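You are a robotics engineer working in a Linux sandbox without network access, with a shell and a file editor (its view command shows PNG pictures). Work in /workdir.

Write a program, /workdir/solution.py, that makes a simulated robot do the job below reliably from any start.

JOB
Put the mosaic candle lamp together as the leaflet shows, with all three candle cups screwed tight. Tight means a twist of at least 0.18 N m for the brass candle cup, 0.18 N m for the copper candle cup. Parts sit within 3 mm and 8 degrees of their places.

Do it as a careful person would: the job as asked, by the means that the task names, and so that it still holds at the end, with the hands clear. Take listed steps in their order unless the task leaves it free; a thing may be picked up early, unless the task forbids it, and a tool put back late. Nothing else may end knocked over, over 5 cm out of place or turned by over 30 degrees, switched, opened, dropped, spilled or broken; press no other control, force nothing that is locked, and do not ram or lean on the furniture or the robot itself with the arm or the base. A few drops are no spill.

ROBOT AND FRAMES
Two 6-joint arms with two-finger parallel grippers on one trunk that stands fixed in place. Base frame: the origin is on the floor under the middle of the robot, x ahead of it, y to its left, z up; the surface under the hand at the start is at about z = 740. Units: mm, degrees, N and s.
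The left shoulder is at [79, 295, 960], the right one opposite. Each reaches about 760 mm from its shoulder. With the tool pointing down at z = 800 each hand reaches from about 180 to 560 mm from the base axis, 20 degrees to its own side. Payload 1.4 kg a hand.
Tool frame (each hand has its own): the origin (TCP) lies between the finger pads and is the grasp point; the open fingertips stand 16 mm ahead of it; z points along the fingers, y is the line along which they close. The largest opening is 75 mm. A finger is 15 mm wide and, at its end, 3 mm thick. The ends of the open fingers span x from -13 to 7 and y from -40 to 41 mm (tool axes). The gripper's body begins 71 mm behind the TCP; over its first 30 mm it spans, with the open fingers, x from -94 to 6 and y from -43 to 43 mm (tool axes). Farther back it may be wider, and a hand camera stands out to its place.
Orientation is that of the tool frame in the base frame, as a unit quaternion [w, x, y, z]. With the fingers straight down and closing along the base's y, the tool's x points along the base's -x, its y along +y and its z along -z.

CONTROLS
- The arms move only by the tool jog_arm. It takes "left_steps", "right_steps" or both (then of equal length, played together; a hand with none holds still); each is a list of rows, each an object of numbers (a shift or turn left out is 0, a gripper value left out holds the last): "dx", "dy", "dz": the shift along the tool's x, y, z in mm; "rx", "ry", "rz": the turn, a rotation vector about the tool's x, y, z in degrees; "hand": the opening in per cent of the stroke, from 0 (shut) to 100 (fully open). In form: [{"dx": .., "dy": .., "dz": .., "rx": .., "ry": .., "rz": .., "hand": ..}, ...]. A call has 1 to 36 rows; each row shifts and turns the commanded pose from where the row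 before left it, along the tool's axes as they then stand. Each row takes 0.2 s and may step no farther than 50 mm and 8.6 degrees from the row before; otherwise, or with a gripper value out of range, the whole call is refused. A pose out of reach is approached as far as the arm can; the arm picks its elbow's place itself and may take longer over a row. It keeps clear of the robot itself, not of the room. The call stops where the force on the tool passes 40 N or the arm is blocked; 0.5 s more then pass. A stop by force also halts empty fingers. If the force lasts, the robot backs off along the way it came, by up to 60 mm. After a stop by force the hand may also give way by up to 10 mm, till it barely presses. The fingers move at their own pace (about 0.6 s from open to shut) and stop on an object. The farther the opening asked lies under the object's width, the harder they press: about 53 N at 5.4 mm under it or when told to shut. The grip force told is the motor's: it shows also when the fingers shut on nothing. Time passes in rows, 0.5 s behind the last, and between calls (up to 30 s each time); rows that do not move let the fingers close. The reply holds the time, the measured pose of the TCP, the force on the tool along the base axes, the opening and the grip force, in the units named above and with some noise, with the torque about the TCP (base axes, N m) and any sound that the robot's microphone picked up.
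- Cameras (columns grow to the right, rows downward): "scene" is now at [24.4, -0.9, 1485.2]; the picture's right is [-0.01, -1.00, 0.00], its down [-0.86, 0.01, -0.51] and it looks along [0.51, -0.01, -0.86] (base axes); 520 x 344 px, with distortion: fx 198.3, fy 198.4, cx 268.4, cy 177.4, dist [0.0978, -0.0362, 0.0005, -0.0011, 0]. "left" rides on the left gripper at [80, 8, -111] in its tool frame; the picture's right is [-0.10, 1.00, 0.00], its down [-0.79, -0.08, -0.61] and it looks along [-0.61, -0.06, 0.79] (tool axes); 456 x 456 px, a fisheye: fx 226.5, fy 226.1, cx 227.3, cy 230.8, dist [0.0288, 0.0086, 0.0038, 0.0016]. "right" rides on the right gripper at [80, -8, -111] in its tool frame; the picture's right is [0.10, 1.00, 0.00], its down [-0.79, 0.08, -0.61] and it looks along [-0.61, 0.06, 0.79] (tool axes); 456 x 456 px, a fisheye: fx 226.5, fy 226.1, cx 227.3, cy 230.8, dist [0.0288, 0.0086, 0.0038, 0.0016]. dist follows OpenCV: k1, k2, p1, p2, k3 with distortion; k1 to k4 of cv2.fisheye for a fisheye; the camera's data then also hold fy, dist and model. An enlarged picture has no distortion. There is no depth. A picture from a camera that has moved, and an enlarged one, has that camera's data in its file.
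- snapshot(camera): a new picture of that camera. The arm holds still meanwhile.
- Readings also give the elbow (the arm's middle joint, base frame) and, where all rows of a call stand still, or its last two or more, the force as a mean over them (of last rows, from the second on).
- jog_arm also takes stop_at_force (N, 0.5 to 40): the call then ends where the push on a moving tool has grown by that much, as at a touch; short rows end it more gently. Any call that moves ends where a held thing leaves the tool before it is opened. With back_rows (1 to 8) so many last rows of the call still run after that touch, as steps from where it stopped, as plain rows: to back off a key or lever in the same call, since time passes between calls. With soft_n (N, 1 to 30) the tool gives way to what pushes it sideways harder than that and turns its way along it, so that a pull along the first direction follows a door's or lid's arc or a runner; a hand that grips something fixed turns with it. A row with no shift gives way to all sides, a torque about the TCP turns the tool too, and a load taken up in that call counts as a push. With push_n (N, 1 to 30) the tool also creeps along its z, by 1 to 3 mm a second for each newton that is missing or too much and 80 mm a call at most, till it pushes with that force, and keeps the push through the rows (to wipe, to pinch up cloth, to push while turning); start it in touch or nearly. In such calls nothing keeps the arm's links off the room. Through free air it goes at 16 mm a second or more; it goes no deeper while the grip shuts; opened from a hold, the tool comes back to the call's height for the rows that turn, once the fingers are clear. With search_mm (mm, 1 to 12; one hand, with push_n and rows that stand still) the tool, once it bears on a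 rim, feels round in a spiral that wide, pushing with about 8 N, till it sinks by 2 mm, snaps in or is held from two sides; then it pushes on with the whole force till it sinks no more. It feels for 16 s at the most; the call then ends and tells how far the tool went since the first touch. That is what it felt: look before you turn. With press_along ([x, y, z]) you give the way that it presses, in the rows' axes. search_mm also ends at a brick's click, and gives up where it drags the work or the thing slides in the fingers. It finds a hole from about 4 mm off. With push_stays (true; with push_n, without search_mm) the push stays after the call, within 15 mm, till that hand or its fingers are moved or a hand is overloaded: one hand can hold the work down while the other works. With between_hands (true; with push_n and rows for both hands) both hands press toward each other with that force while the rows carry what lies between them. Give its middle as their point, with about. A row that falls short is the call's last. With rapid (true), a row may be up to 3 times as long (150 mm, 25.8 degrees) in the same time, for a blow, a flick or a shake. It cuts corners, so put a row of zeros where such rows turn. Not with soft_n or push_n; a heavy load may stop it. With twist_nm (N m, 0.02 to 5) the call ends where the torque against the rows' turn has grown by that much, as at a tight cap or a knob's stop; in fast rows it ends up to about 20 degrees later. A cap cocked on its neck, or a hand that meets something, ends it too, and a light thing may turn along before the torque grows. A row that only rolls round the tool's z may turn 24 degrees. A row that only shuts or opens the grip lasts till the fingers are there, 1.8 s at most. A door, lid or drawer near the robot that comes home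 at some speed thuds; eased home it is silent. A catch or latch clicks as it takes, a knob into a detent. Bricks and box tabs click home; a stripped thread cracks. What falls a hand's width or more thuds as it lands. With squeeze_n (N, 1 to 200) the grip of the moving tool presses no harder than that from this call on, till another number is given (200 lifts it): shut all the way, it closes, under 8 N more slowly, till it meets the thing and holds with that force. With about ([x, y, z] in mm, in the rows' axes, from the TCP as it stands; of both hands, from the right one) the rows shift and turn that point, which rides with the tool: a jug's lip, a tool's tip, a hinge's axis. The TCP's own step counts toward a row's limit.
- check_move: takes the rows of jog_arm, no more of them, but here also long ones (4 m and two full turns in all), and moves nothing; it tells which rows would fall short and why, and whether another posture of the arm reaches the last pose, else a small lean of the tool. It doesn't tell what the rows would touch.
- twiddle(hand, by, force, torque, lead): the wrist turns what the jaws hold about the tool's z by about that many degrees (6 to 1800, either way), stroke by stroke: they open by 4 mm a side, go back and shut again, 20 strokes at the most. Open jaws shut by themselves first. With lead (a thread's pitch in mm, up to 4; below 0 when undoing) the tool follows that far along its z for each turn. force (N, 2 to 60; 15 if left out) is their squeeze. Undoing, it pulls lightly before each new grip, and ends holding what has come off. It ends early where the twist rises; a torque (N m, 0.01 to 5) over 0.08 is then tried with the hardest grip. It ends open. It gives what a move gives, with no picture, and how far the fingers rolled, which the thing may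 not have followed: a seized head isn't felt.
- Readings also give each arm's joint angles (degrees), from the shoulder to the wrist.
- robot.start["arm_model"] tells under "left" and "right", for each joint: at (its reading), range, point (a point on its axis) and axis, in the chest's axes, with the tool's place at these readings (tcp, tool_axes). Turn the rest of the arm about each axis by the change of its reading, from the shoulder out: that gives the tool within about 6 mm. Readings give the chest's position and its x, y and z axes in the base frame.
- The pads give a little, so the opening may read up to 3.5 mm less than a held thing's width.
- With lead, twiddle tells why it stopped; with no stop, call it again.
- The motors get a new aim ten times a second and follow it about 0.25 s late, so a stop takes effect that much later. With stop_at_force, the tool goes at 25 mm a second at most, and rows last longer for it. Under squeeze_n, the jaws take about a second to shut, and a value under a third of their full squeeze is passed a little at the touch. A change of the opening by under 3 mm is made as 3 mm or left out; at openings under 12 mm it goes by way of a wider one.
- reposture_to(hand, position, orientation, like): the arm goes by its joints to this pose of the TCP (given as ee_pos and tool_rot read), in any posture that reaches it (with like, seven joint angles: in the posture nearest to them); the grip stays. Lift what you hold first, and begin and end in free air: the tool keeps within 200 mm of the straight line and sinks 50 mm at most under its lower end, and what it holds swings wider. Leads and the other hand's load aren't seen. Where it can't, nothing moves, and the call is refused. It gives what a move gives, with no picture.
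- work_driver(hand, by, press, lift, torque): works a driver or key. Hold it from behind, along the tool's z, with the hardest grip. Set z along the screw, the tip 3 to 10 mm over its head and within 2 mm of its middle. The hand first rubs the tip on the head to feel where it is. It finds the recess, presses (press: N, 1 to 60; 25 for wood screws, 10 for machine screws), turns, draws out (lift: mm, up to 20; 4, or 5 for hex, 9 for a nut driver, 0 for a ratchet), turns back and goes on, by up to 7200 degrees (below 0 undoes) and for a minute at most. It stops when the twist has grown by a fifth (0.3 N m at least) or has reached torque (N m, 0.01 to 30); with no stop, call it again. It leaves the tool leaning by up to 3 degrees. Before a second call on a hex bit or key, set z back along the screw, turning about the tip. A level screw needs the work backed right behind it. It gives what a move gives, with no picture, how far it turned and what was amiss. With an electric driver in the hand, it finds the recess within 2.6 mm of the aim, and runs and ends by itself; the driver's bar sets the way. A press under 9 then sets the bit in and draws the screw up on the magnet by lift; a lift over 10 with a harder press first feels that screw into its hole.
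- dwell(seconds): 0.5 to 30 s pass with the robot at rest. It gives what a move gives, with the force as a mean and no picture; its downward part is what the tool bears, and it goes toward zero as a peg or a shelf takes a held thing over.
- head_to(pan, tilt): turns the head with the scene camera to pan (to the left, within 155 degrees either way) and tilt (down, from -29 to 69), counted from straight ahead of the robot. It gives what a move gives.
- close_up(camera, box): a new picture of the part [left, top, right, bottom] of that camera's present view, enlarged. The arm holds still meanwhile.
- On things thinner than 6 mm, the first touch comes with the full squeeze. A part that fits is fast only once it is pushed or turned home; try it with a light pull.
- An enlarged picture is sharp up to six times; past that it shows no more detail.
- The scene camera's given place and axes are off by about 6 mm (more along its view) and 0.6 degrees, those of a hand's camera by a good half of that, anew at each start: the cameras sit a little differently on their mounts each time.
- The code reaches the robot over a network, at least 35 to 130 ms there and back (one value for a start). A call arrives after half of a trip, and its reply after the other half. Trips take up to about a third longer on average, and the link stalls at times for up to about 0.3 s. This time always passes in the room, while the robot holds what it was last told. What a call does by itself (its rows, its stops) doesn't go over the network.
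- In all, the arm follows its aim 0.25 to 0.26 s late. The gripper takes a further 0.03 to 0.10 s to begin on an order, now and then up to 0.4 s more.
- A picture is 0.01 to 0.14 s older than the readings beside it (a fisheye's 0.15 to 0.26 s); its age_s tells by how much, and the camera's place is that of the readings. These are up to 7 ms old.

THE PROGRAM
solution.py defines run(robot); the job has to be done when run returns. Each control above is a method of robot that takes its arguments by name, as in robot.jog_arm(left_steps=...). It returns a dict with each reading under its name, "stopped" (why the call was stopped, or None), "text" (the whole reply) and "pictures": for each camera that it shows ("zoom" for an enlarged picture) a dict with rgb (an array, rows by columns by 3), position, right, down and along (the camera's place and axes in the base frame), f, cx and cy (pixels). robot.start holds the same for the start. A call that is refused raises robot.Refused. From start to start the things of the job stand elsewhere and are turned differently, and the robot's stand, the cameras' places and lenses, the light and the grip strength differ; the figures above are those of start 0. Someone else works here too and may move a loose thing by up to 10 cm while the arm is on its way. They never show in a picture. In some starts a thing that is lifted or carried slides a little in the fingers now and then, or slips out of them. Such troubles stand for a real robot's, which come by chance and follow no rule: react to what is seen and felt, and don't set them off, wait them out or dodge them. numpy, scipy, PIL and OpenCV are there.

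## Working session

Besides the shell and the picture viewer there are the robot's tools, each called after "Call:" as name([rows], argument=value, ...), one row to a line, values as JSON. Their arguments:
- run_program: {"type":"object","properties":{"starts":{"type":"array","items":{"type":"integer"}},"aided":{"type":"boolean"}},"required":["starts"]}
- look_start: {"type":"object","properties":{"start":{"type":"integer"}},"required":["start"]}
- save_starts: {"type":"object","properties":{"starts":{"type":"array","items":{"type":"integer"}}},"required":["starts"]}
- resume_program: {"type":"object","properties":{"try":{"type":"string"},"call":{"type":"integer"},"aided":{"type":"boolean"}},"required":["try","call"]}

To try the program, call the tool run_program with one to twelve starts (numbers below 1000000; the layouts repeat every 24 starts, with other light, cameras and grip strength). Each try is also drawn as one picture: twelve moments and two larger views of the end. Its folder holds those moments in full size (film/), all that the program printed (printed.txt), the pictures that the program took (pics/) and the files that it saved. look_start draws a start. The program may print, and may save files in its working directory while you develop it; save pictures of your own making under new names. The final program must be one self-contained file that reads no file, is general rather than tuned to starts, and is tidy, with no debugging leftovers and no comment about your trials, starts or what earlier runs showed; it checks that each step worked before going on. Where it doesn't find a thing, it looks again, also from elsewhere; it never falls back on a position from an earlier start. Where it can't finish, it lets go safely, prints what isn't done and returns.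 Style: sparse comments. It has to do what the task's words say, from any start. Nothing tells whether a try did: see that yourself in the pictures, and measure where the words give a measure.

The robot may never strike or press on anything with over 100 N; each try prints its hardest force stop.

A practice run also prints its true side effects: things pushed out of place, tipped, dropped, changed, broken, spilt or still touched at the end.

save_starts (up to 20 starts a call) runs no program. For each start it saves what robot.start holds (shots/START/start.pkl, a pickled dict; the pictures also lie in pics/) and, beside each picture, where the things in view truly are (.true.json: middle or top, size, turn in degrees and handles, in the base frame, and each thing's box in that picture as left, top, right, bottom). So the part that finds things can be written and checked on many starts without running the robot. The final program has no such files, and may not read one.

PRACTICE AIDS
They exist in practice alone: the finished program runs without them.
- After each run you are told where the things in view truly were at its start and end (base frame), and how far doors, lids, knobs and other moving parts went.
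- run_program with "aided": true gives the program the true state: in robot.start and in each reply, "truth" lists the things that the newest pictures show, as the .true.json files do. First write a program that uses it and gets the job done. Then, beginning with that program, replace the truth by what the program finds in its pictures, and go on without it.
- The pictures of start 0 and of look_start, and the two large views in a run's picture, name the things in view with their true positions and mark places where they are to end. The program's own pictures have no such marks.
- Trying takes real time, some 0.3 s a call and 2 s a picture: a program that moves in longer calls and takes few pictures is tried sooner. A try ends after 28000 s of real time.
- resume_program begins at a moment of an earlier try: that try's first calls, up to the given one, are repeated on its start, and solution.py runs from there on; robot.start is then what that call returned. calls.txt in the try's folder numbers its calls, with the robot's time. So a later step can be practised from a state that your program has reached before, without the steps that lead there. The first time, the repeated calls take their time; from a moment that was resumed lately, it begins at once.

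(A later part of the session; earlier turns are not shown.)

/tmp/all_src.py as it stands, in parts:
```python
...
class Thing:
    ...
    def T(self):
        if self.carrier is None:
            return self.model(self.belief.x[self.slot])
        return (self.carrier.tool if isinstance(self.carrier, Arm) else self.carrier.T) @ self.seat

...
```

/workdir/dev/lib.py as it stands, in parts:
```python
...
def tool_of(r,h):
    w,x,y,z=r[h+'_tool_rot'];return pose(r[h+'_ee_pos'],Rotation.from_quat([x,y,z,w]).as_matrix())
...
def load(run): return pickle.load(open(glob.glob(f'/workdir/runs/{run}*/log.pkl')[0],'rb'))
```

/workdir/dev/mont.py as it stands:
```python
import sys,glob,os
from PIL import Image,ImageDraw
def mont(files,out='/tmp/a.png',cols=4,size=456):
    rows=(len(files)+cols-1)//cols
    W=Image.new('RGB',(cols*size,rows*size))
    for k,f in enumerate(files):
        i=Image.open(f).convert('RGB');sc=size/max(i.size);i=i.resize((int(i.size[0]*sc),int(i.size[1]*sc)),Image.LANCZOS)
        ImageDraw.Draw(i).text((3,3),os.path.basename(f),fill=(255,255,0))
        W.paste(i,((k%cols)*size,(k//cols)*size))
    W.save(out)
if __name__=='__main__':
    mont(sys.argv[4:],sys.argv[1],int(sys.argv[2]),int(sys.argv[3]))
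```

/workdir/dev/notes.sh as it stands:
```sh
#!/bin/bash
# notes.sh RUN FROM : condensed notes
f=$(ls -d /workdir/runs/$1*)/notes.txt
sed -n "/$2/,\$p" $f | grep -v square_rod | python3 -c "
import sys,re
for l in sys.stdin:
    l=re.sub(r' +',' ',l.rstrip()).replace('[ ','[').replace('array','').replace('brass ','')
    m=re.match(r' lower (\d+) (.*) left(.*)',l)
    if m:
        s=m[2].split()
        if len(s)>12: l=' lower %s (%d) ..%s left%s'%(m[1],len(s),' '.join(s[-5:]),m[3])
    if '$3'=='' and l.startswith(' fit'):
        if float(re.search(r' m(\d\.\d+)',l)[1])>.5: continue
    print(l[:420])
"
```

Call:
run_program(starts=[0,1,2,4,5,6,7,8], aided=true)

```text
start 0: the program ran to its end; ended at 415 s after 277 calls; force stops 0; side effects: none; picture: runs/027_start0/film.png
truly, at the start (base frame, mm): lamp foot middle [551.0, 66.0, 826.0], turned 158.0 degrees; brass bell middle [315.0, 102.0, 753.0], turned -36.0 degrees; painted ball middle [444.0, 223.0, 762.0], turned 76.0 degrees; arm bar middle [638.0, 380.0, 752.0], turned 91.0 degrees; brass column middle [314.0, -72.0, 762.0], turned -115.0 degrees; drip pan middle [412.0, 447.0, 746.0], turned 72.0 degrees; short candle middle [414.0, -78.0, 761.0], turned -155.0 degrees; blue mosaic shade middle [577.0, -92.0, 780.0], turned 2.0 degrees; drip pan middle [262.0, 261.0, 746.0], turned 96.0 degrees; short candle middle [423.0, 157.0, 761.0], turned -99.0 degrees; blue mosaic shade middle [693.0, -252.0, 780.0], turned -42.0 degrees; drip pan middle [567.0, 275.0, 746.0], turned -1.0 degrees; short candle middle [382.0, -320.0, 761.0], turned 63.0 degrees; red mosaic shade middle [491.0, -124.0, 780.0], turned -101.0 degrees; brass candle cup middle [672.0, -86.0, 754.0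], turned 140.0 degrees; brass candle cup middle [673.0, -160.0, 754.0], turned 72.0 degrees
truly, at the end (base frame, mm): lamp foot middle [552.0, 64.0, 826.0], turned 158.0 degrees; brass bell middle [362.0, 319.0, 753.0], turned 24.0 degrees; painted ball middle [444.0, 223.0, 762.0], turned 76.0 degrees; arm bar middle [638.0, 380.0, 752.0], turned 91.0 degrees; brass column middle [302.0, -277.0, 762.0], turned 135.0 degrees; drip pan middle [412.0, 447.0, 746.0], turned 72.0 degrees; short candle middle [414.0, -78.0, 761.0], turned -155.0 degrees; blue mosaic shade middle [577.0, -92.0, 780.0], turned 2.0 degrees; drip pan middle [262.0, 261.0, 746.0], turned 96.0 degrees; short candle middle [423.0, 157.0, 761.0], turned -99.0 degrees; blue mosaic shade middle [693.0, -252.0, 780.0], turned -42.0 degrees; drip pan middle [567.0, 275.0, 746.0], turned -1.0 degrees; short candle middle [382.0, -320.0, 761.0], turned 63.0 degrees; red mosaic shade middle [491.0, -124.0, 780.0], turned -101.0 degrees; brass candle cup middle [672.0, -86.0, 754.0], turned 140.0 degrees; brass candle cup middle [673.0, -160.0, 754.0], turned 72.0 degrees

start 1: the program ran to its end; ended at 297 s after 187 calls; force stops 0; side effects: candle arms is still touched; picture: runs/027_start1/film.png
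truly, at the start (base frame, mm): lamp foot middle [688.0, -194.0, 826.0], turned -141.0 degrees; brass bell middle [382.0, 365.0, 753.0], turned 95.0 degrees; painted ball middle [362.0, 16.0, 762.0], turned 30.0 degrees; arm bar middle [547.0, -4.0, 752.0], turned -161.0 degrees; brass column middle [503.0, -190.0, 762.0], turned 169.0 degrees; drip pan middle [571.0, 206.0, 746.0], turned -105.0 degrees; short candle middle [477.0, -248.0, 761.0], turned -159.0 degrees; blue mosaic shade middle [660.0, -363.0, 780.0], turned 51.0 degrees; drip pan middle [420.0, 148.0, 746.0], turned -40.0 degrees; short candle middle [656.0, 87.0, 761.0], turned -127.0 degrees; blue mosaic shade middle [333.0, -77.0, 780.0], turned -178.0 degrees; drip pan middle [536.0, 304.0, 746.0], turned 9.0 degrees; short candle middle [489.0, -509.0, 761.0], turned 160.0 degrees; red mosaic shade middle [549.0, -479.0, 780.0], turned -175.0 degrees; brass candle cup middle [531.0, -314.0, 754.0], turned 137.0 degrees; brass candle cup middle [489.0, -408.0, 754.0], turned 119.0 degrees
truly, at the end (base frame, mm): lamp foot middle [688.0, -194.0, 826.0], turned -141.0 degrees; brass bell middle [382.0, 365.0, 753.0], turned 95.0 degrees; painted ball middle [320.0, -336.0, 762.0], turned -71.0 degrees; arm bar middle [226.0, 480.0, 1039.0], turned -134.0 degrees; brass column middle [339.0, -257.0, 762.0], turned 149.0 degrees; drip pan middle [571.0, 206.0, 746.0], turned -105.0 degrees; short candle middle [477.0, -248.0, 761.0], turned -159.0 degrees; blue mosaic shade middle [660.0, -363.0, 780.0], turned 51.0 degrees; drip pan middle [420.0, 148.0, 746.0], turned -40.0 degrees; short candle middle [656.0, 87.0, 761.0], turned -127.0 degrees; blue mosaic shade middle [260.0, -435.0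, 780.0], turned 62.0 degrees; drip pan middle [536.0, 304.0, 746.0], turned 9.0 degrees; short candle middle [489.0, -509.0, 761.0], turned 160.0 degrees; red mosaic shade middle [549.0, -479.0, 780.0], turned -175.0 degrees; brass candle cup middle [531.0, -314.0, 754.0], turned 137.0 degrees; brass candle cup middle [489.0, -408.0, 754.0], turned 119.0 degrees

start 2: the program ran to its end; ended at 2034 s after 1469 calls; force stops 0; side effects: none; picture: runs/027_start2/film.png
truly, at the start (base frame, mm): lamp foot middle [500.0, 30.0, 826.0], turned -90.0 degrees; brass bell middle [505.0, 331.0, 753.0], turned -79.0 degrees; painted ball middle [394.0, 214.0, 762.0], turned -8.0 degrees; arm bar middle [720.0, -1.0, 752.0], turned -165.0 degrees; brass column middle [709.0, 90.0, 762.0], turned -47.0 degrees; drip pan middle [555.0, 182.0, 746.0], turned 157.0 degrees; short candle middle [600.0, -310.0, 761.0], turned 74.0 degrees; blue mosaic shade middle [343.0, -157.0, 780.0], turned -125.0 degrees; drip pan middle [309.0, 12.0, 746.0], turned -165.0 degrees; short candle middle [475.0, -345.0, 761.0], turned -171.0 degrees; blue mosaic shade middle [540.0, -201.0, 780.0], turned 1.0 degrees; drip pan middle [453.0, 428.0, 746.0], turned 7.0 degrees; short candle middle [333.0, -57.0, 761.0], turned -169.0 degrees; red mosaic shade middle [614.0, -110.0, 780.0], turned 75.0 degrees; brass candle cup middle [382.0, -49.0, 754.0], turned 16.0 degrees; brass candle cup middle [735.0, -125.0, 754.0], turned 39.0 degrees
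truly, at the end (base frame, mm): lamp foot middle [291.0, 49.0, 826.0], turned -104.0 degrees; brass bell middle [292.0, 49.0, 785.0], turned -126.0 degrees; painted ball middle [291.0, 49.0, 820.0], turned -33.0 degrees; arm bar middle [291.0, 49.0, 854.0], turned -107.0 degrees; brass column middle [291.0, 49.0, 876.0], turned -162.0 degrees; drip pan middle [263.0, -42.0, 860.0], turned 79.0 degrees; short candle middle [290.0, 49.0, 940.0], turned 157.0 degrees; blue mosaic shade middle [321.0, 138.0, 898.0], turned -173.0 degrees; drip pan middle [291.0, 49.0, 905.0], turned -27.0 degrees; short candle middle [262.0, -42.0, 895.0], turned 175.0 degrees; blue mosaic shade middle [263.0, -42.0, 898.0], turned 45.0 degrees; drip pan middle [320.0, 139.0, 860.0], turned -178.0 degrees; short candle middle [319.0, 140.0, 895.0], turned 28.0 degrees; red mosaic shade middle [293.0, 50.0, 943.0], turned -111.0 degrees; brass candle cup middle [262.0, -42.0, 875.0], turned 98.0 degrees

start 4: the program ran to its end; ended at 2128 s after 1537 calls; force stops 0; side effects: none; picture: runs/027_start4/film.png
truly, at the start (base frame, mm): lamp foot middle [475.0, -76.0, 826.0], turned 7.0 degrees; brass bell middle [286.0, 381.0, 753.0], turned -37.0 degrees; painted ball middle [568.0, 309.0, 762.0], turned -14.0 degrees; arm bar middle [710.0, 36.0, 752.0], turned -79.0 degrees; brass column middle [431.0, 185.0, 762.0], turned -44.0 degrees; drip pan middle [420.0, 457.0, 746.0], turned -134.0 degrees; short candle middle [371.0, 87.0, 761.0], turned 34.0 degrees; blue mosaic shade middle [287.0, 23.0, 780.0], turned 14.0 degrees; drip pan middle [225.0, 135.0, 746.0], turned 104.0 degrees; short candle middle [594.0, -22.0, 761.0], turned 44.0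 degrees; blue mosaic shade middle [552.0, -259.0, 780.0], turned -91.0 degrees; drip pan middle [598.0, 448.0, 746.0], turned -12.0 degrees; short candle middle [406.0, -321.0, 761.0], turned -51.0 degrees; red mosaic shade middle [781.0, -153.0, 780.0], turned -112.0 degrees; brass candle cup middle [637.0, 39.0, 754.0], turned 118.0 degrees; brass candle cup middle [389.0, -215.0, 754.0], turned -69.0 degrees
truly, at the end (base frame, mm): lamp foot middle [289.0, -4.0, 826.0], turned -10.0 degrees; brass bell middle [289.0, -4.0, 785.0], turned -83.0 degrees; painted ball middle [288.0, -4.0, 820.0], turned -68.0 degrees; arm bar middle [289.0, -4.0, 854.0], turned -105.0 degrees; brass column middle [289.0, -5.0, 876.0], turned -61.0 degrees; drip pan middle [313.0, 87.0, 860.0], turned 1.0 degrees; short candle middle [314.0, 87.0, 895.0], turned -82.0 degrees; blue mosaic shade middle [314.0, 87.0, 898.0], turned -93.0 degrees; drip pan middle [264.0, -96.0, 860.0], turned 27.0 degrees; short candle middle [288.0, -5.0, 940.0], turned 46.0 degrees; blue mosaic shade middle [264.0, -95.0, 898.0], turned -47.0 degrees; drip pan middle [289.0, -5.0, 905.0], turned -121.0 degrees; short candle middle [263.0, -96.0, 895.0], turned -16.0 degrees; red mosaic shade middle [290.0, -6.0, 943.0], turned 5.0 degrees

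start 5: the program ran to its end; ended at 2145 s after 1517 calls; force stops 2, the hardest at 40 N; side effects: none; picture: runs/027_start5/film.png
truly, at the start (base frame, mm): lamp foot middle [643.0, -83.0, 826.0], turned 140.0 degrees; brass bell middle [494.0, -38.0, 753.0], turned 51.0 degrees; painted ball middle [503.0, 214.0, 762.0], turned 129.0 degrees; arm bar middle [633.0, 232.0, 752.0], turned -99.0 degrees; brass column middle [663.0, 65.0, 762.0], turned -56.0 degrees; drip pan middle [439.0, 449.0, 746.0], turned -52.0 degrees; short candle middle [436.0, 176.0, 761.0], turned 73.0 degrees; blue mosaic shade middle [287.0, -23.0, 780.0], turned 101.0 degrees; drip pan middle [325.0, 289.0, 746.0], turned 123.0 degrees; short candle middle [410.0, -246.0, 761.0], turned 7.0 degrees; blue mosaic shade middle [605.0, -402.0, 780.0], turned 60.0 degrees; drip pan middle [531.0, 98.0, 746.0], turned 149.0 degrees; short candle middle [491.0, -141.0, 761.0], turned 91.0 degrees; red mosaic shade middle [317.0, -204.0, 780.0], turned 174.0 degrees; brass candle cup middle [511.0, -316.0, 754.0], turned 18.0 degrees; brass candle cup middle [461.0, -196.0, 754.0], turned 167.0 degrees
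truly, at the end (base frame, mm): lamp foot middle [283.0, 25.0, 826.0], turned -175.0 degrees; brass bell middle [282.0, 26.0, 785.0], turned 127.0 degrees; painted ball middle [282.0, 24.0, 820.0], turned 91.0 degrees; arm bar middle [283.0, 25.0, 854.0], turned 96.0 degrees; brass column middle [283.0, 25.0, 876.0], turned -97.0 degrees; drip pan middle [273.0, 119.0, 860.0], turned -139.0 degrees; short candle middle [273.0, 119.0, 895.0], turned 130.0 degrees; blue mosaic shade middle [293.0, -69.0, 898.0], turned 58.0 degrees; drip pan middle [283.0, 25.0, 905.0], turned 90.0 degrees; short candle middle [293.0, -69.0, 895.0], turned -67.0 degrees; blue mosaic shade middle [273.0, 120.0, 898.0], turned 167.0 degrees; drip pan middle [293.0, -69.0, 860.0], turned 115.0 degrees; short candle middle [283.0, 25.0, 940.0], turned 97.0 degrees; red mosaic shade middle [283.0, 26.0, 943.0], turned 163.0 degrees; brass candle cup middle [273.0, 120.0, 875.0], turned 29.0 degrees; copper candle cup middle [283.0, 25.0, 920.0], turned -7.0 degrees

start 6: the program ran to its end; ended at 872 s after 530 calls; force stops 0; side effects: candle riser is still touched; picture: runs/027_start6/film.png
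truly, at the start (base frame, mm): lamp foot middle [486.0, -92.0, 826.0], turned 1.0 degrees; brass bell middle [335.0, -97.0, 753.0], turned -1.0 degrees; painted ball middle [451.0, 141.0, 762.0], turned -153.0 degrees; arm bar middle [256.0, 271.0, 752.0], turned 114.0 degrees; brass column middle [444.0, 364.0, 762.0], turned -109.0 degrees; drip pan middle [500.0, 263.0, 746.0], turned -177.0 degrees; short candle middle [746.0, -141.0, 761.0], turned 73.0 degrees; blue mosaic shade middle [653.0, -181.0, 780.0], turned 141.0 degrees; drip pan middle [594.0, 143.0, 746.0], turned -33.0 degrees; short candle middle [479.0, 28.0, 761.0], turned -6.0 degrees; blue mosaic shade middle [662.0, -458.0, 780.0], turned 9.0 degrees; drip pan middle [595.0, 281.0, 746.0], turned -49.0 degrees; short candle middle [405.0, -313.0, 761.0], turned 113.0 degrees; red mosaic shade middle [477.0, -233.0, 780.0], turned -103.0 degrees; brass candle cup middle [269.0, -378.0, 754.0], turned -22.0 degrees; brass candle cup middle [568.0, -202.0, 754.0], turned -76.0 degrees
truly, at the end (base frame, mm): lamp foot middle [289.0, -4.0, 826.0], turned 0.0 degrees; brass bell middle [289.0, -4.0, 785.0], turned 98.0 degrees; painted ball middle [288.0, -5.0, 820.0], turned -173.0 degrees; arm bar middle [289.0, -4.0, 854.0], turned 90.0 degrees; brass column middle [228.0, 473.0, 1011.0], turned -23.0 degrees; drip pan middle [500.0, 263.0, 746.0], turned -177.0 degrees; short candle middle [746.0, -141.0, 761.0], turned 73.0 degrees; blue mosaic shade middle [653.0, -181.0, 780.0], turned 141.0 degrees; drip pan middle [594.0, 143.0, 746.0], turned -33.0 degrees; short candle middle [479.0, 28.0, 761.0], turned -6.0 degrees; blue mosaic shade middle [662.0, -458.0, 780.0], turned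 9.0 degrees; drip pan middle [595.0, 281.0, 746.0], turned -49.0 degrees; short candle middle [405.0, -313.0, 761.0], turned 113.0 degrees; red mosaic shade middle [546.0, -258.0, 780.0], turned -110.0 degrees; brass candle cup middle [269.0, -378.0, 754.0], turned -22.0 degrees; brass candle cup middle [568.0, -202.0, 754.0], turned -76.0 degrees

start 7: the program ran to its end; ended at 1909 s after 1360 calls; force stops 1, the hardest at 40 N; side effects: none; picture: runs/027_start7/film.png
truly, at the start (base frame, mm): lamp foot middle [608.0, 53.0, 826.0], turned 92.0 degrees; brass bell middle [315.0, 121.0, 753.0], turned -108.0 degrees; painted ball middle [412.0, 220.0, 762.0], turned 43.0 degrees; arm bar middle [634.0, 291.0, 752.0], turned -86.0 degrees; brass column middle [438.0, -63.0, 762.0], turned 173.0 degrees; drip pan middle [333.0, 412.0, 746.0], turned 179.0 degrees; short candle middle [727.0, -59.0, 761.0], turned 37.0 degrees; blue mosaic shade middle [731.0, -167.0, 780.0], turned -2.0 degrees; drip pan middle [528.0, 315.0, 746.0], turned 10.0 degrees; short candle middle [409.0, -20.0, 761.0], turned 152.0 degrees; blue mosaic shade middle [306.0, -125.0, 780.0], turned 51.0 degrees; drip pan middle [513.0, 452.0, 746.0], turned 16.0 degrees; short candle middle [518.0, -245.0, 761.0], turned 134.0 degrees; red mosaic shade middle [624.0, -310.0, 780.0], turned -129.0 degrees; brass candle cup middle [446.0, 119.0, 754.0], turned 114.0 degrees; brass candle cup middle [548.0, -188.0, 754.0], turned 95.0 degrees
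truly, at the end (base frame, mm): lamp foot middle [311.0, -31.0, 826.0], turned 148.0 degrees; brass bell middle [312.0, -31.0, 785.0], turned -131.0 degrees; painted ball middle [312.0, -31.0, 820.0], turned 20.0 degrees; arm bar middle [311.0, -32.0, 854.0], turned -124.0 degrees; brass column middle [311.0, -32.0, 876.0], turned -152.0 degrees; drip pan middle [311.0, -32.0, 905.0], turned 67.0 degrees; short candle middle [311.0, -31.0, 940.0], turned 105.0 degrees; blue mosaic shade middle [365.0, 47.0, 898.0], turned -25.0 degrees; drip pan middle [258.0, -110.0, 860.0], turned -24.0 degrees; short candle middle [364.0, 47.0, 895.0], turned 111.0 degrees; blue mosaic shade middle [258.0, -109.0, 898.0], turned 35.0 degrees; drip pan middle [364.0, 47.0, 860.0], turned 44.0 degrees; short candle middle [258.0, -110.0, 895.0], turned -139.0 degrees; red mosaic shade middle [312.0, -32.0, 943.0], turned -91.0 degrees; brass candle cup middle [364.0, 47.0, 875.0], turned -142.0 degrees

start 8: the program ran to its end; ended at 2107 s after 1481 calls; force stops 0; side effects: none; picture: runs/027_start8/film.png
truly, at the start (base frame, mm): lamp foot middle [686.0, -13.0, 826.0], turned -16.0 degrees; brass bell middle [422.0, -31.0, 753.0], turned -153.0 degrees; painted ball middle [543.0, 51.0, 762.0], turned -175.0 degrees; arm bar middle [641.0, 314.0, 752.0], turned -94.0 degrees; brass column middle [444.0, 195.0, 762.0], turned -169.0 degrees; drip pan middle [437.0, 339.0, 746.0], turned -122.0 degrees; short candle middle [444.0, 50.0, 761.0], turned -67.0 degrees; blue mosaic shade middle [406.0, -220.0, 780.0], turned -130.0 degrees; drip pan middle [549.0, 172.0, 746.0], turned -111.0 degrees; short candle middle [561.0, -101.0, 761.0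], turned 57.0 degrees; blue mosaic shade middle [283.0, -60.0, 780.0], turned -46.0 degrees; drip pan middle [309.0, 150.0, 746.0], turned 175.0 degrees; short candle middle [517.0, -380.0, 761.0], turned -1.0 degrees; red mosaic shade middle [387.0, -345.0, 780.0], turned 179.0 degrees; brass candle cup middle [406.0, 109.0, 754.0], turned 8.0 degrees; brass candle cup middle [495.0, -498.0, 754.0], turned -32.0 degrees
truly, at the end (base frame, mm): lamp foot middle [282.0, -28.0, 826.0], turned -4.0 degrees; brass bell middle [282.0, -28.0, 785.0], turned -167.0 degrees; painted ball middle [282.0, -28.0, 820.0], turned 166.0 degrees; arm bar middle [282.0, -28.0, 854.0], turned -94.0 degrees; brass column middle [282.0, -28.0, 876.0], turned -175.0 degrees; drip pan middle [289.0, 67.0, 860.0], turned -156.0 degrees; short candle middle [289.0, 67.0, 895.0], turned 90.0 degrees; blue mosaic shade middle [290.0, 67.0, 898.0], turned -8.0 degrees; drip pan middle [282.0, -28.0, 905.0], turned -156.0 degrees; short candle middle [275.0, -122.0, 895.0], turned 12.0 degrees; blue mosaic shade middle [276.0, -123.0, 898.0], turned -101.0 degrees; drip pan middle [275.0, -122.0, 860.0], turned 103.0 degrees; short candle middle [282.0, -28.0, 940.0], turned 25.0 degrees; red mosaic shade middle [283.0, -28.0, 943.0], turned -104.0 degrees; brass candle cup middle [289.0, 67.0, 875.0], turned -171.0 degrees; copper candle cup middle [282.0, -28.0, 920.0], turned -79.0 degrees
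```

```bash
cd /workdir; for s in 0 1 2 4 5 6 7 8; do echo "== $s"; grep -E "TROUBLE|CRASH|GAVE|DONE|STOP|SURVEY|TIMES" runs/027_start$s/notes.txt | cut -c1-170; done
```

```text
== 0
SURVEY 11 17 missing []
TROUBLE 129 the hand does not get down to the brass foot
TROUBLE 145 the hand does not get down to the brass foot
TROUBLE 164 the hand does not get down to the brass foot
TROUBLE 179 the hand does not get down to the brass foot
TROUBLE 194 the hand does not get down to the brass foot
TROUBLE 210 the hand does not get down to the brass foot
TROUBLE 225 the hand does not get down to the brass foot
TROUBLE 241 the hand does not get down to the brass foot
TROUBLE 257 the hand does not get down to the brass foot
TROUBLE 274 the hand does not get down to the brass foot
GAVE UP the hand does not get down to the brass foot
TIMES total 480 cpu 60 {'jog_arm': (169, 293), 'head_to': (1, 1), 'dwell': (1, 1), 'snapshot': (15, 18), 'close_up': (91, 91)}
== 1
SURVEY 11 17 missing []
TROUBLE 176 something has been moved
TROUBLE 177 no place to put the brass bar down
TROUBLE 178 no place to put the brass bar down
TROUBLE 179 no place to put the brass bar down
TROUBLE 180 no place to put the brass bar down
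TROUBLE 181 no place to put the brass bar down
TROUBLE 182 no place to put the brass bar down
TROUBLE 183 no place to put the brass bar down
TROUBLE 184 no place to put the brass bar down
TROUBLE 185 no place to put the brass bar down
GAVE UP no place to put the brass bar down
TROUBLE 186 no place to put the brass bar down
TIMES total 396 cpu 53 {'jog_arm': (100, 232), 'head_to': (1, 1), 'dwell': (1, 0), 'snapshot': (9, 12), 'close_up': (76, 82)}
== 2
SURVEY 11 17 missing []
SURVEY 42 17 missing []
TROUBLE 185 something has been moved
SURVEY 196 17 missing []
TROUBLE 199 something has been moved
SURVEY 210 17 missing []
TROUBLE 269 something has been moved
SURVEY 280 17 missing []
DONE
TIMES total 2556 cpu 145 {'jog_arm': (1077, 2054), 'head_to': (5, 4), 'dwell': (5, 4), 'snapshot': (42, 44), 'close_up': (340, 287)}
== 4
SURVEY 11 17 missing []
TROUBLE 88 something has been moved
SURVEY 99 17 missing []
TROUBLE 381 the hand does not get down to the brass bar
TROUBLE 1039 the copper cup lies the other way round
DONE
TIMES total 2626 cpu 166 {'jog_arm': (1149, 2099), 'head_to': (2, 2), 'dwell': (2, 1), 'snapshot': (42, 44), 'close_up': (342, 294)}
== 5
SURVEY 11 17 missing []
SURVEY 60 17 missing []
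TROUBLE 101 the blue shade is not where it was
SURVEY 113 17 missing []
TROUBLE 415 the brass bar does not go on
   STOP 469 jog_arm stopped in row 3 (left hand): it sank and bears again, or is held from two sides; the commanded pose is now the measured one
   STOP 579 jog_arm stopped in row 7 (left hand): the held thing left the tool; the commanded pose is now the measured one
TROUBLE 579 the brass pan has slipped
SURVEY 589 17 missing []
   STOP 660 jog_arm stopped in row 3 (left hand): it sank and bears again, or is held from two sides; the commanded pose is now the measured one
   STOP 740 jog_arm stopped in row 1 (right hand): the force on the tool passed its limit at 40 N (the readings are from after the stop); the commanded pose is now the me
   STOP 786 jog_arm stopped in row 6 (left hand): the held thing left the tool; the commanded pose is now the measured one
TROUBLE 786 the brass cup has slipped
SURVEY 796 17 missing []
   STOP 1058 jog_arm stopped in row 7 (right hand): the held thing left the tool; the commanded pose is now the measured one
TROUBLE 1058 the copper cup has slipped
SURVEY 1068 17 missing []
   STOP 1103 jog_arm stopped in row 1 (right hand): the force on the tool passed its limit at 40 N (the readings are from after the stop); the commanded pose is now the m
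DONE
TIMES total 2655 cpu 167 {'jog_arm': (1083, 2101), 'head_to': (6, 5), 'dwell': (6, 4), 'snapshot': (46, 46), 'close_up': (376, 311)}
== 6
SURVEY 11 17 missing []
SURVEY 63 17 missing []
TROUBLE 302 the brass bar does not go on
   STOP 358 jog_arm stopped in row 3 (left hand): it sank and bears again, or is held from two sides; the commanded pose is now the measured one
   STOP 361 jog_arm stopped in row 3 (left hand): it sank and bears again, or is held from two sides; the commanded pose is now the measured one
TROUBLE 392 the brass column sits badly in the hand
TROUBLE 396 something has been moved
TROUBLE 400 something has been moved
TROUBLE 403 something has been moved
TROUBLE 412 the brass column has slipped
SURVEY 436 16 missing ['brass column']
TROUBLE 445 the brass column is not in its place
SURVEY 466 16 missing ['brass column']
TROUBLE 466 no brass column is to be seen
SURVEY 487 16 missing ['brass column']
TROUBLE 487 no brass column is to be seen
SURVEY 508 16 missing ['brass column']
TROUBLE 508 no brass column is to be seen
SURVEY 529 16 missing ['brass column']
TROUBLE 529 no brass column is to be seen
GAVE UP no brass column is to be seen
TIMES total 1059 cpu 79 {'jog_arm': (326, 777), 'head_to': (7, 7), 'dwell': (7, 6), 'snapshot': (40, 43), 'close_up': (150, 131)}
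== 7
SURVEY 11 17 missing []
TROUBLE 194 the hand does not get down to the brass foot
   STOP 243 jog_arm stopped in row 10 (right hand): the force on the tool passed its limit at 40 N (the readings are from after the stop); the commanded pose is now the m
TROUBLE 379 the hand does not get down to the brass bar
   STOP 1251 jog_arm stopped in row 3 (right hand): it sank and bears again, or is held from two sides; the commanded pose is now the measured one
DONE
TIMES total 2292 cpu 149 {'jog_arm': (1008, 1823), 'head_to': (1, 1), 'dwell': (1, 1), 'snapshot': (37, 39), 'close_up': (313, 256)}
== 8
SURVEY 11 17 missing []
SURVEY 67 17 missing []
TROUBLE 236 the hand does not get down to the brass foot
TROUBLE 252 the hand does not get down to the brass foot
TROUBLE 307 something has been moved
SURVEY 318 17 missing []
TROUBLE 321 something has been moved
SURVEY 332 17 missing []
DONE
TIMES total 2521 cpu 170 {'jog_arm': (1060, 1974), 'head_to': (4, 3), 'dwell': (4, 2), 'snapshot': (48, 50), 'close_up': (365, 302)}
```

```bash
cd /workdir; dev/notes.sh 027_start0 "CHECKPOINT 00u0" | grep -vE "^ (fit|seat)" | sed -n '1,40p' | cut -c1-260; for s in 4 7 8; do echo == $s; grep -B3 "does not get down" runs/027_start$s/notes.txt | grep -E "lower|TAKE" | cut -c1-250; done
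```

```text
CHECKPOINT 00u0 call 55
 square -21.32699825566299 (([1. , 0.9, -0.2]), 158.0, 0)
TAKE 59 column [310. -73. 762.] right 109/0 > 0/0 [300. -280. 740.] w 28 cost 15
 lower 70 4.0/4.4 3.7/3.7 left 0.0 miss [0.61 0.6 0.04 -0.03 0.17 0.08] F [-0.4, 0.3, 0.9]
 took gap 26.8 truth (([3.7, 1.9, 0.5]), -115.0, 0)
 lower 87 3.0/3.5 3.0/2.1 3.0/3.6 3.0/3.8 3.0/1.9 3.0/0.6 3.0/0.8 -4.7/-0.9 left 4.7 miss [0.2 -0.68 4.65 0.11 0.09 -0.14] F [1.6, 0.0, 10.0]
 set column truth (([2.3, 3.4, -0.5]), 135.0, 0)
TAKE 90 bell [313. 102. 753.] left -50/0 > 0/0 [360. 320. 740.] w 43 cost 15
 lower 101 4.0/3.2 3.9/4.3 left -0.4 miss [-0.11 -0.08 -0.38 -0.11 -0.14 -0.27] F [-0.3, -0.2, 0.8]
 took gap 38.0 truth (([0.8, 2.7, 0. ]), -25.0, 0)
 lower 118 3.0/3.2 3.0/3.0 3.0/2.7 3.0/3.8 3.0/1.0 3.0/0.5 -4.1/-0.7 left 6.2 miss [-0.08 -0.68 6.15 -0.32 0.24 0.04] F [1.3, -0.8, 6.2]
 set bell truth (([2.2, -0.3, 0. ]), 24.0, 0)
TAKE 121 foot [550. 65. 826.] left -21/56 > -66/56 [290. 0. 740.] w 8 cost 6
 lower 129 4.0/0.2 4.0/0.5 -3.4/-1.1 left 9.0 miss [3.44 -1.58 8.97 -0.67 -1.35 -0.01] F [-6.3, 1.6, 2.6]
TROUBLE 129 the hand does not get down to the foot
 square -21.39911126201262 (([0.6, -0.1, -0.2]), 158.0, 0)
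TAKE 134 foot [550. 65. 826.] left -21/56 > -66/56 [290. -0. 740.] w 8 cost 6
 lower 145 4.0/0.8 4.0/0.6 -3.2/-0.7 left 7.5 miss [1.88 -0.07 7.51 -0.14 -0.54 0.41] F [-7.6, 3.7, 5.6]
TROUBLE 145 the hand does not get down to the foot
 square -21.398121149296273 (([0.4, 0.2, -0.2]), 158.0, 0)
TAKE 150 foot [551. 65. 826.] left -21/56 > -66/56 [290. 0. 740.] w 8 cost 6
 lower 164 4.0/1.3 4.0/-0.5 -4.6/-1.5 left 7.0 miss [3.19 -2.56 6.96 -0.7 -1.07 -0.25] F [-7.3, 3.3, 2.2]
TROUBLE 164 the hand does not get down to the foot
 square -21.273091069887435 (([0.2, 0.2, -0.2]), 158.0, 0)
TAKE 169 foot [551. 65. 826.] left -21/56 > -66/56 [290. 0. 740.] w 8 cost 6
 lower 179 4.0/1.6 4.0/0.2 -3.7/-1.1 left 7.4 miss [3.13 0.13 7.37 -0.54 -0.88 0.14] F [-8.7, 3.1, 3.4]
TROUBLE 179 the hand does not get down to the foot
 square -21.54267946256565 (([1. , 0.1, -0.2]), 158.0, 0)
TAKE 184 foot [551. 65. 826.] left -21/56 > -66/56 [290. 0. 740.] w 8 cost 6
 lower 194 4.0/0.0 4.0/0.5 -3.4/-0.8 left 7.8 miss [3.5 0.41 7.78 -0.5 -0.73 0.42] F [-5.3, 2.9, 3.7]
TROUBLE 194 the hand does not get down to the foot
 square -21.3196137933991 (([0.8, 0. , -0.2]), 158.0, 0)
TAKE 199 foot [551. 65. 826.] left -21/56 > -66/56 [290. 0. 740.] w 8 cost 6
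 lower 210 4.0/1.6 4.0/-0.7 -4.9/-0.9 left 7.5 miss [3.72 -1.34 7.46 -0.61 -0.76 0.17] F [-6.0, 3.2, 3.2]
TROUBLE 210 the hand does not get down to the foot
 square -21.286239309636823 (([0.6, 0. , -0.2]), 158.0, 0)
TAKE 215 foot [551. 65. 826.] left -21/56 > -66/56 [290. 0. 740.] w 8 cost 6
 lower 225 4.0/2.2 4.0/-0.6 -4.7/-1.0 left 7.0 miss [3.36 -1.19 6.98 -0.29 -1.05 0.23] F [-7.8, 4.4, 3.7]
TROUBLE 225 the hand does not get down to the foot
 square -21.226796935723023 (([0.5, -0. , -0.2]), 158.0, 0)
== 4
  lower 381 4.0/6.0 3.7/-0.6 -4.5/-1.9 left 6.2 miss [ 2.16  1.44  6.22  0.18 -0.45  0.24] F [0.6, -0.8, -0.6]
== 7
  lower 194 4.0/0.9 4.0/1.3 4.0/1.8 -4.0/-2.4 left 6.4 miss [ 1.74  0.74  6.4   0.45 -0.35 -0.02] F [-1.9, -1.8, -0.5]
  lower 379 4.0/3.3 4.0/-0.1 -4.1/-1.1 left 5.6 miss [ 1.07 -0.18  5.59 -0.1  -0.62 -0.02] F [2.4, -0.3, -0.8]
== 8
  lower 236 4.0/0.0 4.0/0.3 -3.6/-0.9 left 7.9 miss [ 1.73 -0.89  7.85  0.43 -0.49 -0.19] F [0.3, 0.5, 1.0]
  lower 252 4.0/-1.9 4.0/0.3 -3.6/1.0 left 8.2 miss [ 1.46  0.29  8.17 -0.05 -0.22  0.05] F [-1.4, -0.9, -0.5]
```

```bash
cd /workdir/dev; cat > calls.py <<'E'
from lib import *
L=load(sys.argv[1]);a,b=int(sys.argv[2]),int(sys.argv[3])
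for i in range(a,b+1):
    n,k,r=L[i]
    if n!='jog_arm': print(i,n,k.get('camera',''));continue
    h='left' if 'left_steps' in k else 'right';rows=k[h+'_steps'];T=tool_of(r,h)
    d=T[:3,:3]@np.sum([[x.get(c,0) for c in('dx','dy','dz')] for x in rows],0)
    print(i,h,len(rows),'cmd',d.round(1),'pos',r[h+'_ee_pos'],'q',r[h+'_joint angles'],'F',r[h+'_wrist_force'],'gap',r[h+'_finger_gap'],r[h+'_grip_force'],{x:y for x,y in k.items() if 'steps' not in x} or '',(r['stopped'] or '')[:50])
E
python3 calls.py 027_start0 121 131; python3 calls.py 027_start8 229 237; ls ../runs/027_start0/fits | grep -E "^01(2|3)"
```

```text
121 close_up left
122 left 18 cmd [  64.7 -263.4  190.4] pos [558.3, 65.2, 934.7] q [26.6, 28.3, 0.0, 93.9, 4.3, 94.8, 0.7] F [0.0, -0.4, 1.1] gap 22.0 0.1  
123 close_up left
124 snapshot left
125 left 8 cmd [  -1.7    0.7 -133.9] pos [559.2, 64.1, 800.1] q [26.7, 43.7, 0.0, 102.8, -19.3, 94.9, 0.8] F [-6.5, 2.8, 2.4] gap 22.0 0.0  
126 close_up left
127 left 3 cmd [ 0.   0.2 -4.1] pos [562.6, 62.7, 799.7] q [26.7, 44.2, 0.0, 103.6, -22.6, 95.2, 1.0] F [-7.5, 2.4, 4.7] gap 22.0 0.7  
128 left 3 cmd [-3.5  1.7 -3.8] pos [562.4, 62.9, 799.2] q [26.7, 44.2, 0.0, 103.8, -22.8, 95.1, 1.1] F [-8.9, 2.7, 6.1] gap 22.0 1.0  
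129 left 2 cmd [-0.1  0.   3.4] pos [562.8, 62.6, 800.3] q [26.7, 44.1, 0.0, 103.8, -22.8, 95.1, 1.1] F [-6.3, 1.6, 2.6] gap 22.0 0.2  
130 left 3 cmd [0. 0. 0.] pos [562.7, 62.6, 800.2] q [26.7, 44.1, 0.0, 103.8, -22.8, 95.1, 1.2] F [-7.0, 2.6, 2.3] gap 22.0 0.3  
131 left 12 cmd [ -0.9   0.8 131.6] pos [557.6, 65.3, 925.9] q [26.7, 28.7, 0.0, 95.5, 2.2, 95.0, 1.3] F [-0.7, 0.7, -1.2] gap 22.0 0.1  
229 snapshot right
230 right 8 cmd [   1.2   -0.5 -130.1] pos [687.9, -11.5, 822.7] q [25.8, 65.7, 0.0, 65.3, -19.0, 95.1, 2.3] F [-3.3, -2.0, 0.9] gap 21.8 0.1  
231 close_up right
232 right 2 cmd [-3.2 -2.6 -1.2] pos [684.5, -13.5, 816.6] q [25.8, 65.6, 0.0, 66.8, -20.2, 95.5, 2.4] F [3.5, 1.8, -1.5] gap 21.8 0.0  
233 right 2 cmd [ 0.2 -0.5  4.9] pos [684.0, -14.3, 820.8] q [25.8, 64.9, 0.0, 67.8, -21.0, 95.5, 2.4] F [3.6, 1.5, -1.7] gap 21.8 0.2  
234 right 3 cmd [ 0.6  0.3 -4. ] pos [685.1, -14.5, 820.8] q [25.7, 65.0, 0.0, 67.7, -21.4, 95.5, 2.4] F [-3.0, -0.8, 0.2] gap 21.8 0.0  
235 right 3 cmd [-0.5  0.5 -4. ] pos [685.9, -14.3, 820.5] q [25.7, 65.3, 0.0, 67.4, -21.4, 95.4, 2.3] F [-0.4, 0.1, 1.9] gap 21.8 0.1  
236 right 2 cmd [ 0.  -0.   3.6] pos [686.3, -15.0, 821.4] q [25.6, 65.2, 0.0, 67.4, -21.4, 95.3, 2.3] F [0.3, 0.5, 1.0] gap 21.8 0.1  
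237 right 3 cmd [0. 0. 0.] pos [686.3, -15.1, 821.3] q [25.6, 65.2, 0.0, 67.5, -21.4, 95.3, 2.3] F [-0.2, 0.2, -0.2] gap 21.8 0.1  
0121_55_look.jpg
0123_56_look.jpg
0126_57_look.jpg
0133_58_look.jpg
0136_68_look.jpg
```

```bash
cd /workdir; python3 dev/mont.py /tmp/a.png 2 600 runs/027_start0/fits/0123_56_look.jpg runs/027_start0/fits/0126_57_look.jpg; ls runs/027_start0/film
```

```text
00_0s.png
01_27s.png
02_56s.png
03_77s.png
04_104s.png
05_130s.png
06_168s.png
07_199s.png
08_250s.png
09_294s.png
10_363s.png
11_415s.png
```

View /tmp/a.png

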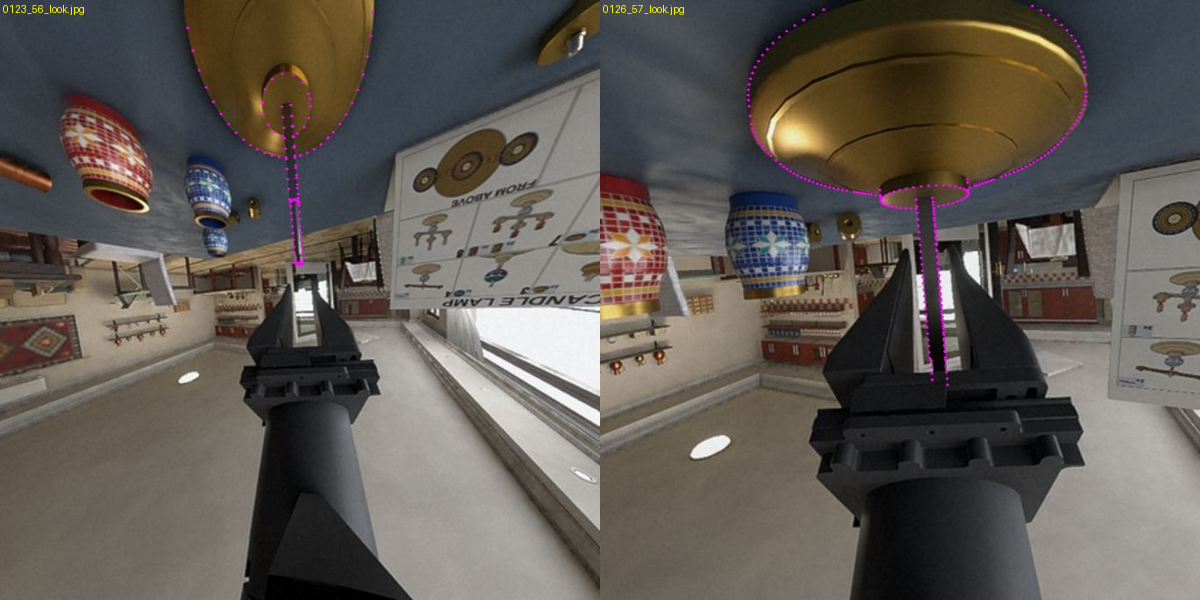

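```bash
cd /workdir; dev/notes.sh 027_start1 "CHECKPOINT 00u0" | tail -32 | cut -c1-200 | head -22; echo; dev/notes.sh 027_start6 "CHECKPOINT 02 " | cut -c1-230 | head -90
```

```text
 seat True gap 58.8 mid [-0.24 -1.47 -1.84] lean 0.4
 seat True gap 58.8 mid [-0.21 -1.53 -1.85] lean 0.5
 lower 156 3.0/1.2 3.0/3.1 3.0/2.9 3.0/2.8 3.0/2.2 3.0/0.9 3.0/0.9 -3.9/-0.9 left 6.6 miss [-0.87 0.18 6.61 -0.29 0.74 -0.27] F [2.9, 1.0, 11.5]
 set blue shade truth (([-0. , 4.4, 0. ]), 62.0, 0)
TAKE 159 bar [548. -5. 752.] left 18/42 > 90/42 [280. 380. 740.] w 32 cost 16
 lower 171 4.0/3.9 4.0/3.6 2.0/1.0 left 0.2 miss [1.81 -0.98 0.23 -0.31 -0.4 0.22] F [-0.4, -0.3, 0.6]
 took gap 29.7 truth (([-0.2, 0. , 0.5]), -161.0, 0)
 seat True gap 29.7 mid [-0.46 -0.76 6.65] lean 0.9
TROUBLE 176 something has been moved
 seat True gap 29.7 mid [-0.06 -0.68 5.2 ] lean 1.7
TROUBLE 177 no place to put the bar down
 seat True gap 29.7 mid [-0.12 -0.68 5.14] lean 1.7
TROUBLE 178 no place to put the bar down
 seat True gap 29.7 mid [-0.12 -0.63 5.14] lean 1.7
TROUBLE 179 no place to put the bar down
 seat True gap 29.7 mid [-0.07 -0.63 5.19] lean 1.7
TROUBLE 180 no place to put the bar down
 seat True gap 29.7 mid [-0.05 -0.66 5.21] lean 1.7
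TROUBLE 181 no place to put the bar down
 seat True gap 29.7 mid [-0.07 -0.54 5.21] lean 1.7
TROUBLE 182 no place to put the bar down
 seat True gap 29.7 mid [-0.01 -0.54 5.29] lean 1.7

CHECKPOINT 02 call 265
TAKE 265 bar [255. 275. 752.] left -66/0 > -89/0 [288. -2. 842.] w 32 cost 15
 lower 274 4.0/4.3 4.0/4.0 left 0.6 miss [0.11 0.07 0.58 0.03 -0.17 -0.25] F [-0.2, 0.5, 1.1]
 took gap 29.8 truth (([3.1, -4.7, 0.5]), 113.0, 0)
 seat True gap 29.8 mid [2.01 0.96 7.52] lean 0.9
 seat True gap 29.8 mid [2.61 1.02 8.16] lean 0.3
 seat True gap 29.8 mid [2.61 1.07 8.88] lean 0.4
 lower 292 2.0/2.5 2.0/1.0 2.0/2.5 2.0/2.9 2.0/0.0 2.0/0.3 -3.6/-1.1 left 11.3 miss [1.55 -1.07 11.31 -0.34 -0.24 -0.1 ] F [-1.4, 2.4, -4.0]
 seek 293 ['the left tool went since the first touch: [4.7, 7.6, 0.1]'] gap 29.8
 lower 295 9.0/1.5 -7.0/-1.5 left 72.8 miss [5.3 7.9 72.77 -0.22 -0.59 0.56] F [-1.4, 1.5, -0.5]
 seek 296 ['the left tool went since the first touch: [-9.0, 4.4, -0.3]'] gap 29.8
 lower 298 9.0/2.0 -6.4/-1.0 left 71.1 miss [-3.67 11.82 71.12 0.29 -0.9 -0.23] F [-0.9, 2.7, 6.4]
 seek 299 ['the left tool went since the first touch: [-1.4, 4.6, -0.2]'] gap 29.8
 lower 301 9.0/1.8 -6.7/-1.4 left 71.7 miss [-4.61 16.09 71.71 0.11 0.22 0.66] F [-2.6, 2.4, 1.3]
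 seek 302 ['the left tool went since the first touch: [1.2, 5.7, 0.5]'] gap 29.8
TROUBLE 302 the bar does not go on
 seat True gap 29.8 mid [2.63 1.12 8.31] lean 0.9
 seat True gap 29.8 mid [2.25 -1.52 6.96] lean 2.0
 seat True gap 29.8 mid [2.41 -1.72 8.1 ] lean 0.3
 lower 321 3.0/3.0 3.0/2.2 3.0/3.0 3.0/3.0 3.0/1.7 3.0/1.3 3.0/1.1 -3.6/-1.6 left 5.4 miss [-0.45 -0.57 5.44 -0.27 0.36 -0.24] F [-2.1, 4.9, 13.5]
 set bar truth (([-0.3, -2.4, -0.5]), -91.0, 0)
TAKE 324 bar [259. 359. 752.] left 89/0 > -89/0 [288. -1. 842.] w 32 cost 17
 lower 335 4.0/4.0 3.6/3.3 left 0.3 miss [0.22 0.11 0.29 0.11 -0.04 0.13] F [0.8, 1.2, 1.2]
 took gap 29.8 truth (([0.7, -2.4, 0.5]), -91.0, 0)
 seat True gap 29.8 mid [0.47 -1.44 5.51] lean 1.6
 seat True gap 29.8 mid [0.94 1.32 5.83] lean 0.1
 seat True gap 29.8 mid [1.23 1.26 6.89] lean 0.3
 lower 357 2.0/4.1 2.0/0.6 2.0/1.8 2.0/3.1 2.0/0.3 2.0/1.9 2.0/2.0 2.0/0.7 2.0/0.7 2.0/0.5 -4.1/-0.5 left 4.0 miss [1.12 0.63 4.04 -0.02 -0.18 0.27] F [-2.6, 2.2, -1.7]
 STOP 358 jog_arm stopped in row 3 (left hand): it sank and bears again, or is held from two sides; the commanded pose is now the measured one
 seek 358 ['the left tool went since the first touch: [-0.2, 2.9, -9.0]'] gap 29.8
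 lower 360 9.0/1.6 -6.9/-1.3 left 65.0 miss [0.37 2.85 65.01 -0.58 -0.89 0.23] F [-1.9, 2.4, -0.6]
 STOP 361 jog_arm stopped in row 3 (left hand): it sank and bears again, or is held from two sides; the commanded pose is now the measured one
 seek 361 ['the left tool went since the first touch: [0.0, 0.2, -10.7]'] gap 29.8
 lower 373 9.0/9.6 9.0/8.7 7.1/7.5 5.2/4.5 4.1/2.9 4.0/4.1 4.0/4.3 4.0/4.3 4.0/3.0 4.0/2.5 3.3/0.5 -3.6/-0.6 left 3.4 miss [0.18 1.23 3.4 0.23 0.06 0.04] F [-1.4, 2.0, 4.8]
 inspect 377 bar (([0.8, -0.2, -1.6]), 0.8)
 LAMP [289.0, -4.0, 826.0] 0.0 0 [('bell', 0.0, 0.0, 45.0, 0), ('ball', -1.0, -1.0, 80.0, 0), ('bar', 0.0, 0.0, 114.0, 0)]
TIME 573.1
CHECKPOINT 03 call 377
TAKE 377 column [445. 368. 762.] left -40/15 > -79/15 [288. -1. 854.] w 28 cost 10
 lower 388 4.0/4.3 3.4/3.9 left -0.6 miss [-0.22 -0.22 -0.55 -0.14 0.23 -0.1 ] F [-0.9, -0.3, 0.8]
 took gap 25.0 truth (([-0.3, -4.1, 0.5]), -109.0, 0)
 fit 0391_117_<genexpr> column m0.34 n 325 s4 [1.2 0.59 -0.92 -1.17 1.64 -0.08]
 fit 0392_118_<genexpr> column m0.32 n 260 s11 [-0.02 1.8 1.18 -2.34 0.41 -1.11]
 fit 0392_119_<genexpr> column m0.42 n 141 s11 [0.9 1.37 -0.34 -3.22 -2.23 -2.57]
 fit 0392_120_<genexpr> column m0.31 n 258 s11 [-0.85 2.98 4.07 -0.85 -2.3 -0.93]
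 fit 0392_121_<genexpr> column m0.29 n 229 s11 [1.38 -1.76 4.01 1.84 2.92 0.55]
 fit 0392_122_<genexpr> column m0.35 n 200 s11 [-0.97 0.43 2.01 4.13 2.84 -0.95]
 fit 0392_123_<genexpr> column m0.34 n 262 s11 [-0.8 1.29 1.33 -2.15 0.22 -0.67]
 fit 0392_124_<genexpr> column m0.33 n 256 s11 [0.42 2.49 1.15 -2.5 0.39 -2.1 ]
 seat True gap 25.0 mid [5.91 1.97 1.98] lean 43.9
TROUBLE 392 the column sits badly in the hand
 fit 0393_125_<genexpr> column m0.34 n 187 s4 [-0.48 1.08 1.25 0.36 -0.51 0.53]
 fit 0394_126_<genexpr> column m0.38 n 134 s11 [0.17 0.47 0.33 0.59 -0.77 0.39]
 fit 0394_127_<genexpr> column m0.24 n 275 s11 [-1.23 -1.36 12.67 -3.9 -2.73 2.79]
 fit 0394_128_<genexpr> column m0.23 n 225 s11 [-4.72 3.24 -9.75 0.24 1.53 -0.27]
 fit 0394_129_<genexpr> column m0.32 n 273 s11 [-2.35 0.46 -7.11 3.13 -0.89 2.6 ]
 fit 0394_130_<genexpr> column m0.33 n 259 s11 [-0.66 0.17 1.09 2.32 1.74 0.4 ]
 fit 0394_131_<genexpr> column m0.25 n 204 s11 [-2.85 2.4 3.72 2.21 -0.75 1.81]
 fit 0394_132_<genexpr> column m0.46 n 206 s11 [-3.17 1.86 -11.79 -4.17 6.27 -5.31]
 seat True gap 25.0 mid [12.56 0.14 12.16] lean 40.8
TROUBLE 396 something has been moved
 fit 0397_133_<genexpr> column m0.34 n 296 s4 [2.32 -1.44 -0.27 -0.57 -1.71 0.88]
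 fit 0398_135_<genexpr> column m0.21 n 271 s11 [2.04 -5.47 -3.69 -2.72 -3.33 3.7 ]
 fit 0398_136_<genexpr> column m0.20 n 241 s11 [1.77 -1.7 -2.16 -0.7 -0.24 5.74]
 fit 0398_137_<genexpr> column m0.31 n 294 s11 [0.73 4.8 -5.74 -0.37 2.83 3.63]
 fit 0398_138_<genexpr> column m0.18 n 362 s11 [1.16 -9.35 -5.61 -4.37 0.5 -0.75]
 fit 0398_140_<genexpr> column m0.37 n 179 s11 [-2.25 9.85 -11.06 2.35 1.35 -4.79]
 seat True gap 25.0 mid [7.84 0.95 0.99] lean 5.2
TROUBLE 400 something has been moved
 seat True gap 25.0 mid [7.97 0.84 0.85] lean 0.7
TROUBLE 403 something has been moved
 fit 0404_142_<genexpr> column m0.36 n 210 s4 [0.04 -0.68 -0.16 0.02 -0.15 -0.05]
 fit 0405_143_<genexpr> column m0.37 n 139 s11 [-0.67 -0.76 0.54 -0.24 1.31 -1.15]
 fit 0405_144_<genexpr> column m0.24 n 293 s11 [9.34 -4.76 -0.81 1.85 2.55 3.61]
 fit 0405_145_<genexpr> column m0.24 n 230 s11 [9.56 -6.31 -0.84 -0.96 -3.74 1.36]
 fit 0405_146_<genexpr> column m0.30 n 272 s11 [1.35 1.49 0.99 -1.27 -1.26 2.46]
 fit 0405_147_<genexpr> column m0.39 n 250 s11 [2.59 -0.82 -4.94 -2.7 -4.34 2.67]
 fit 0405_148_<genexpr> column m0.31 n 126 s11 [0.37 -0.03 0.4 -0.36 1.41 0.22]
 fit 0405_149_<genexpr> column m0.48 n 189 s11 [-0.8 -1.63 -0.23 0.15 0.01 -2. ]
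 seat True gap 25.0 mid [8.28 1.35 1.3 ] lean 0.9
 seat True gap 25.0 mid [7.54 1.12 1.03] lean 0.3
 fit 0411_151_<genexpr> column m0.17 n 178 s4 [-0.25 -4.06 -0.62 -1.19 -0.27 -0.07]
 fit 0412_152_<genexpr> column m0.20 n 148 s11 [0.58 -3.86 -1.9 -1.1 0.03 -0.23]
 fit 0412_153_<genexpr> column m0.18 n 313 s11 [-1.03 1.14 2.41 6.09 1.68 -0.94]
 fit 0412_154_<genexpr> column m0.16 n 264 s11 [4.16 -9.41 -2.29 -2.86 0.97 2.9 ]
 fit 0412_155_<genexpr> column m0.30 n 303 s11 [3.32 -3.09 -1.87 -0.52 4.14 1.42]
 fit 0412_156_<genexpr> column m0.14 n 305 s11 [1.63 0.84 3.27 3.89 1.55 1.8 ]
 fit 0412_157_<genexpr> column m0.31 n 224 s11 [0.71 -4.43 -2.33 -1.97 2.33 0.28]
 fit 0412_158_<genexpr> column m0.23 n 139 s11 [0.82 -3.45 -4.09 -0.57 -0.91 0.11]
 seat False gap 25.0 mid [7.54 1.12 1.03] lean 0.3
```

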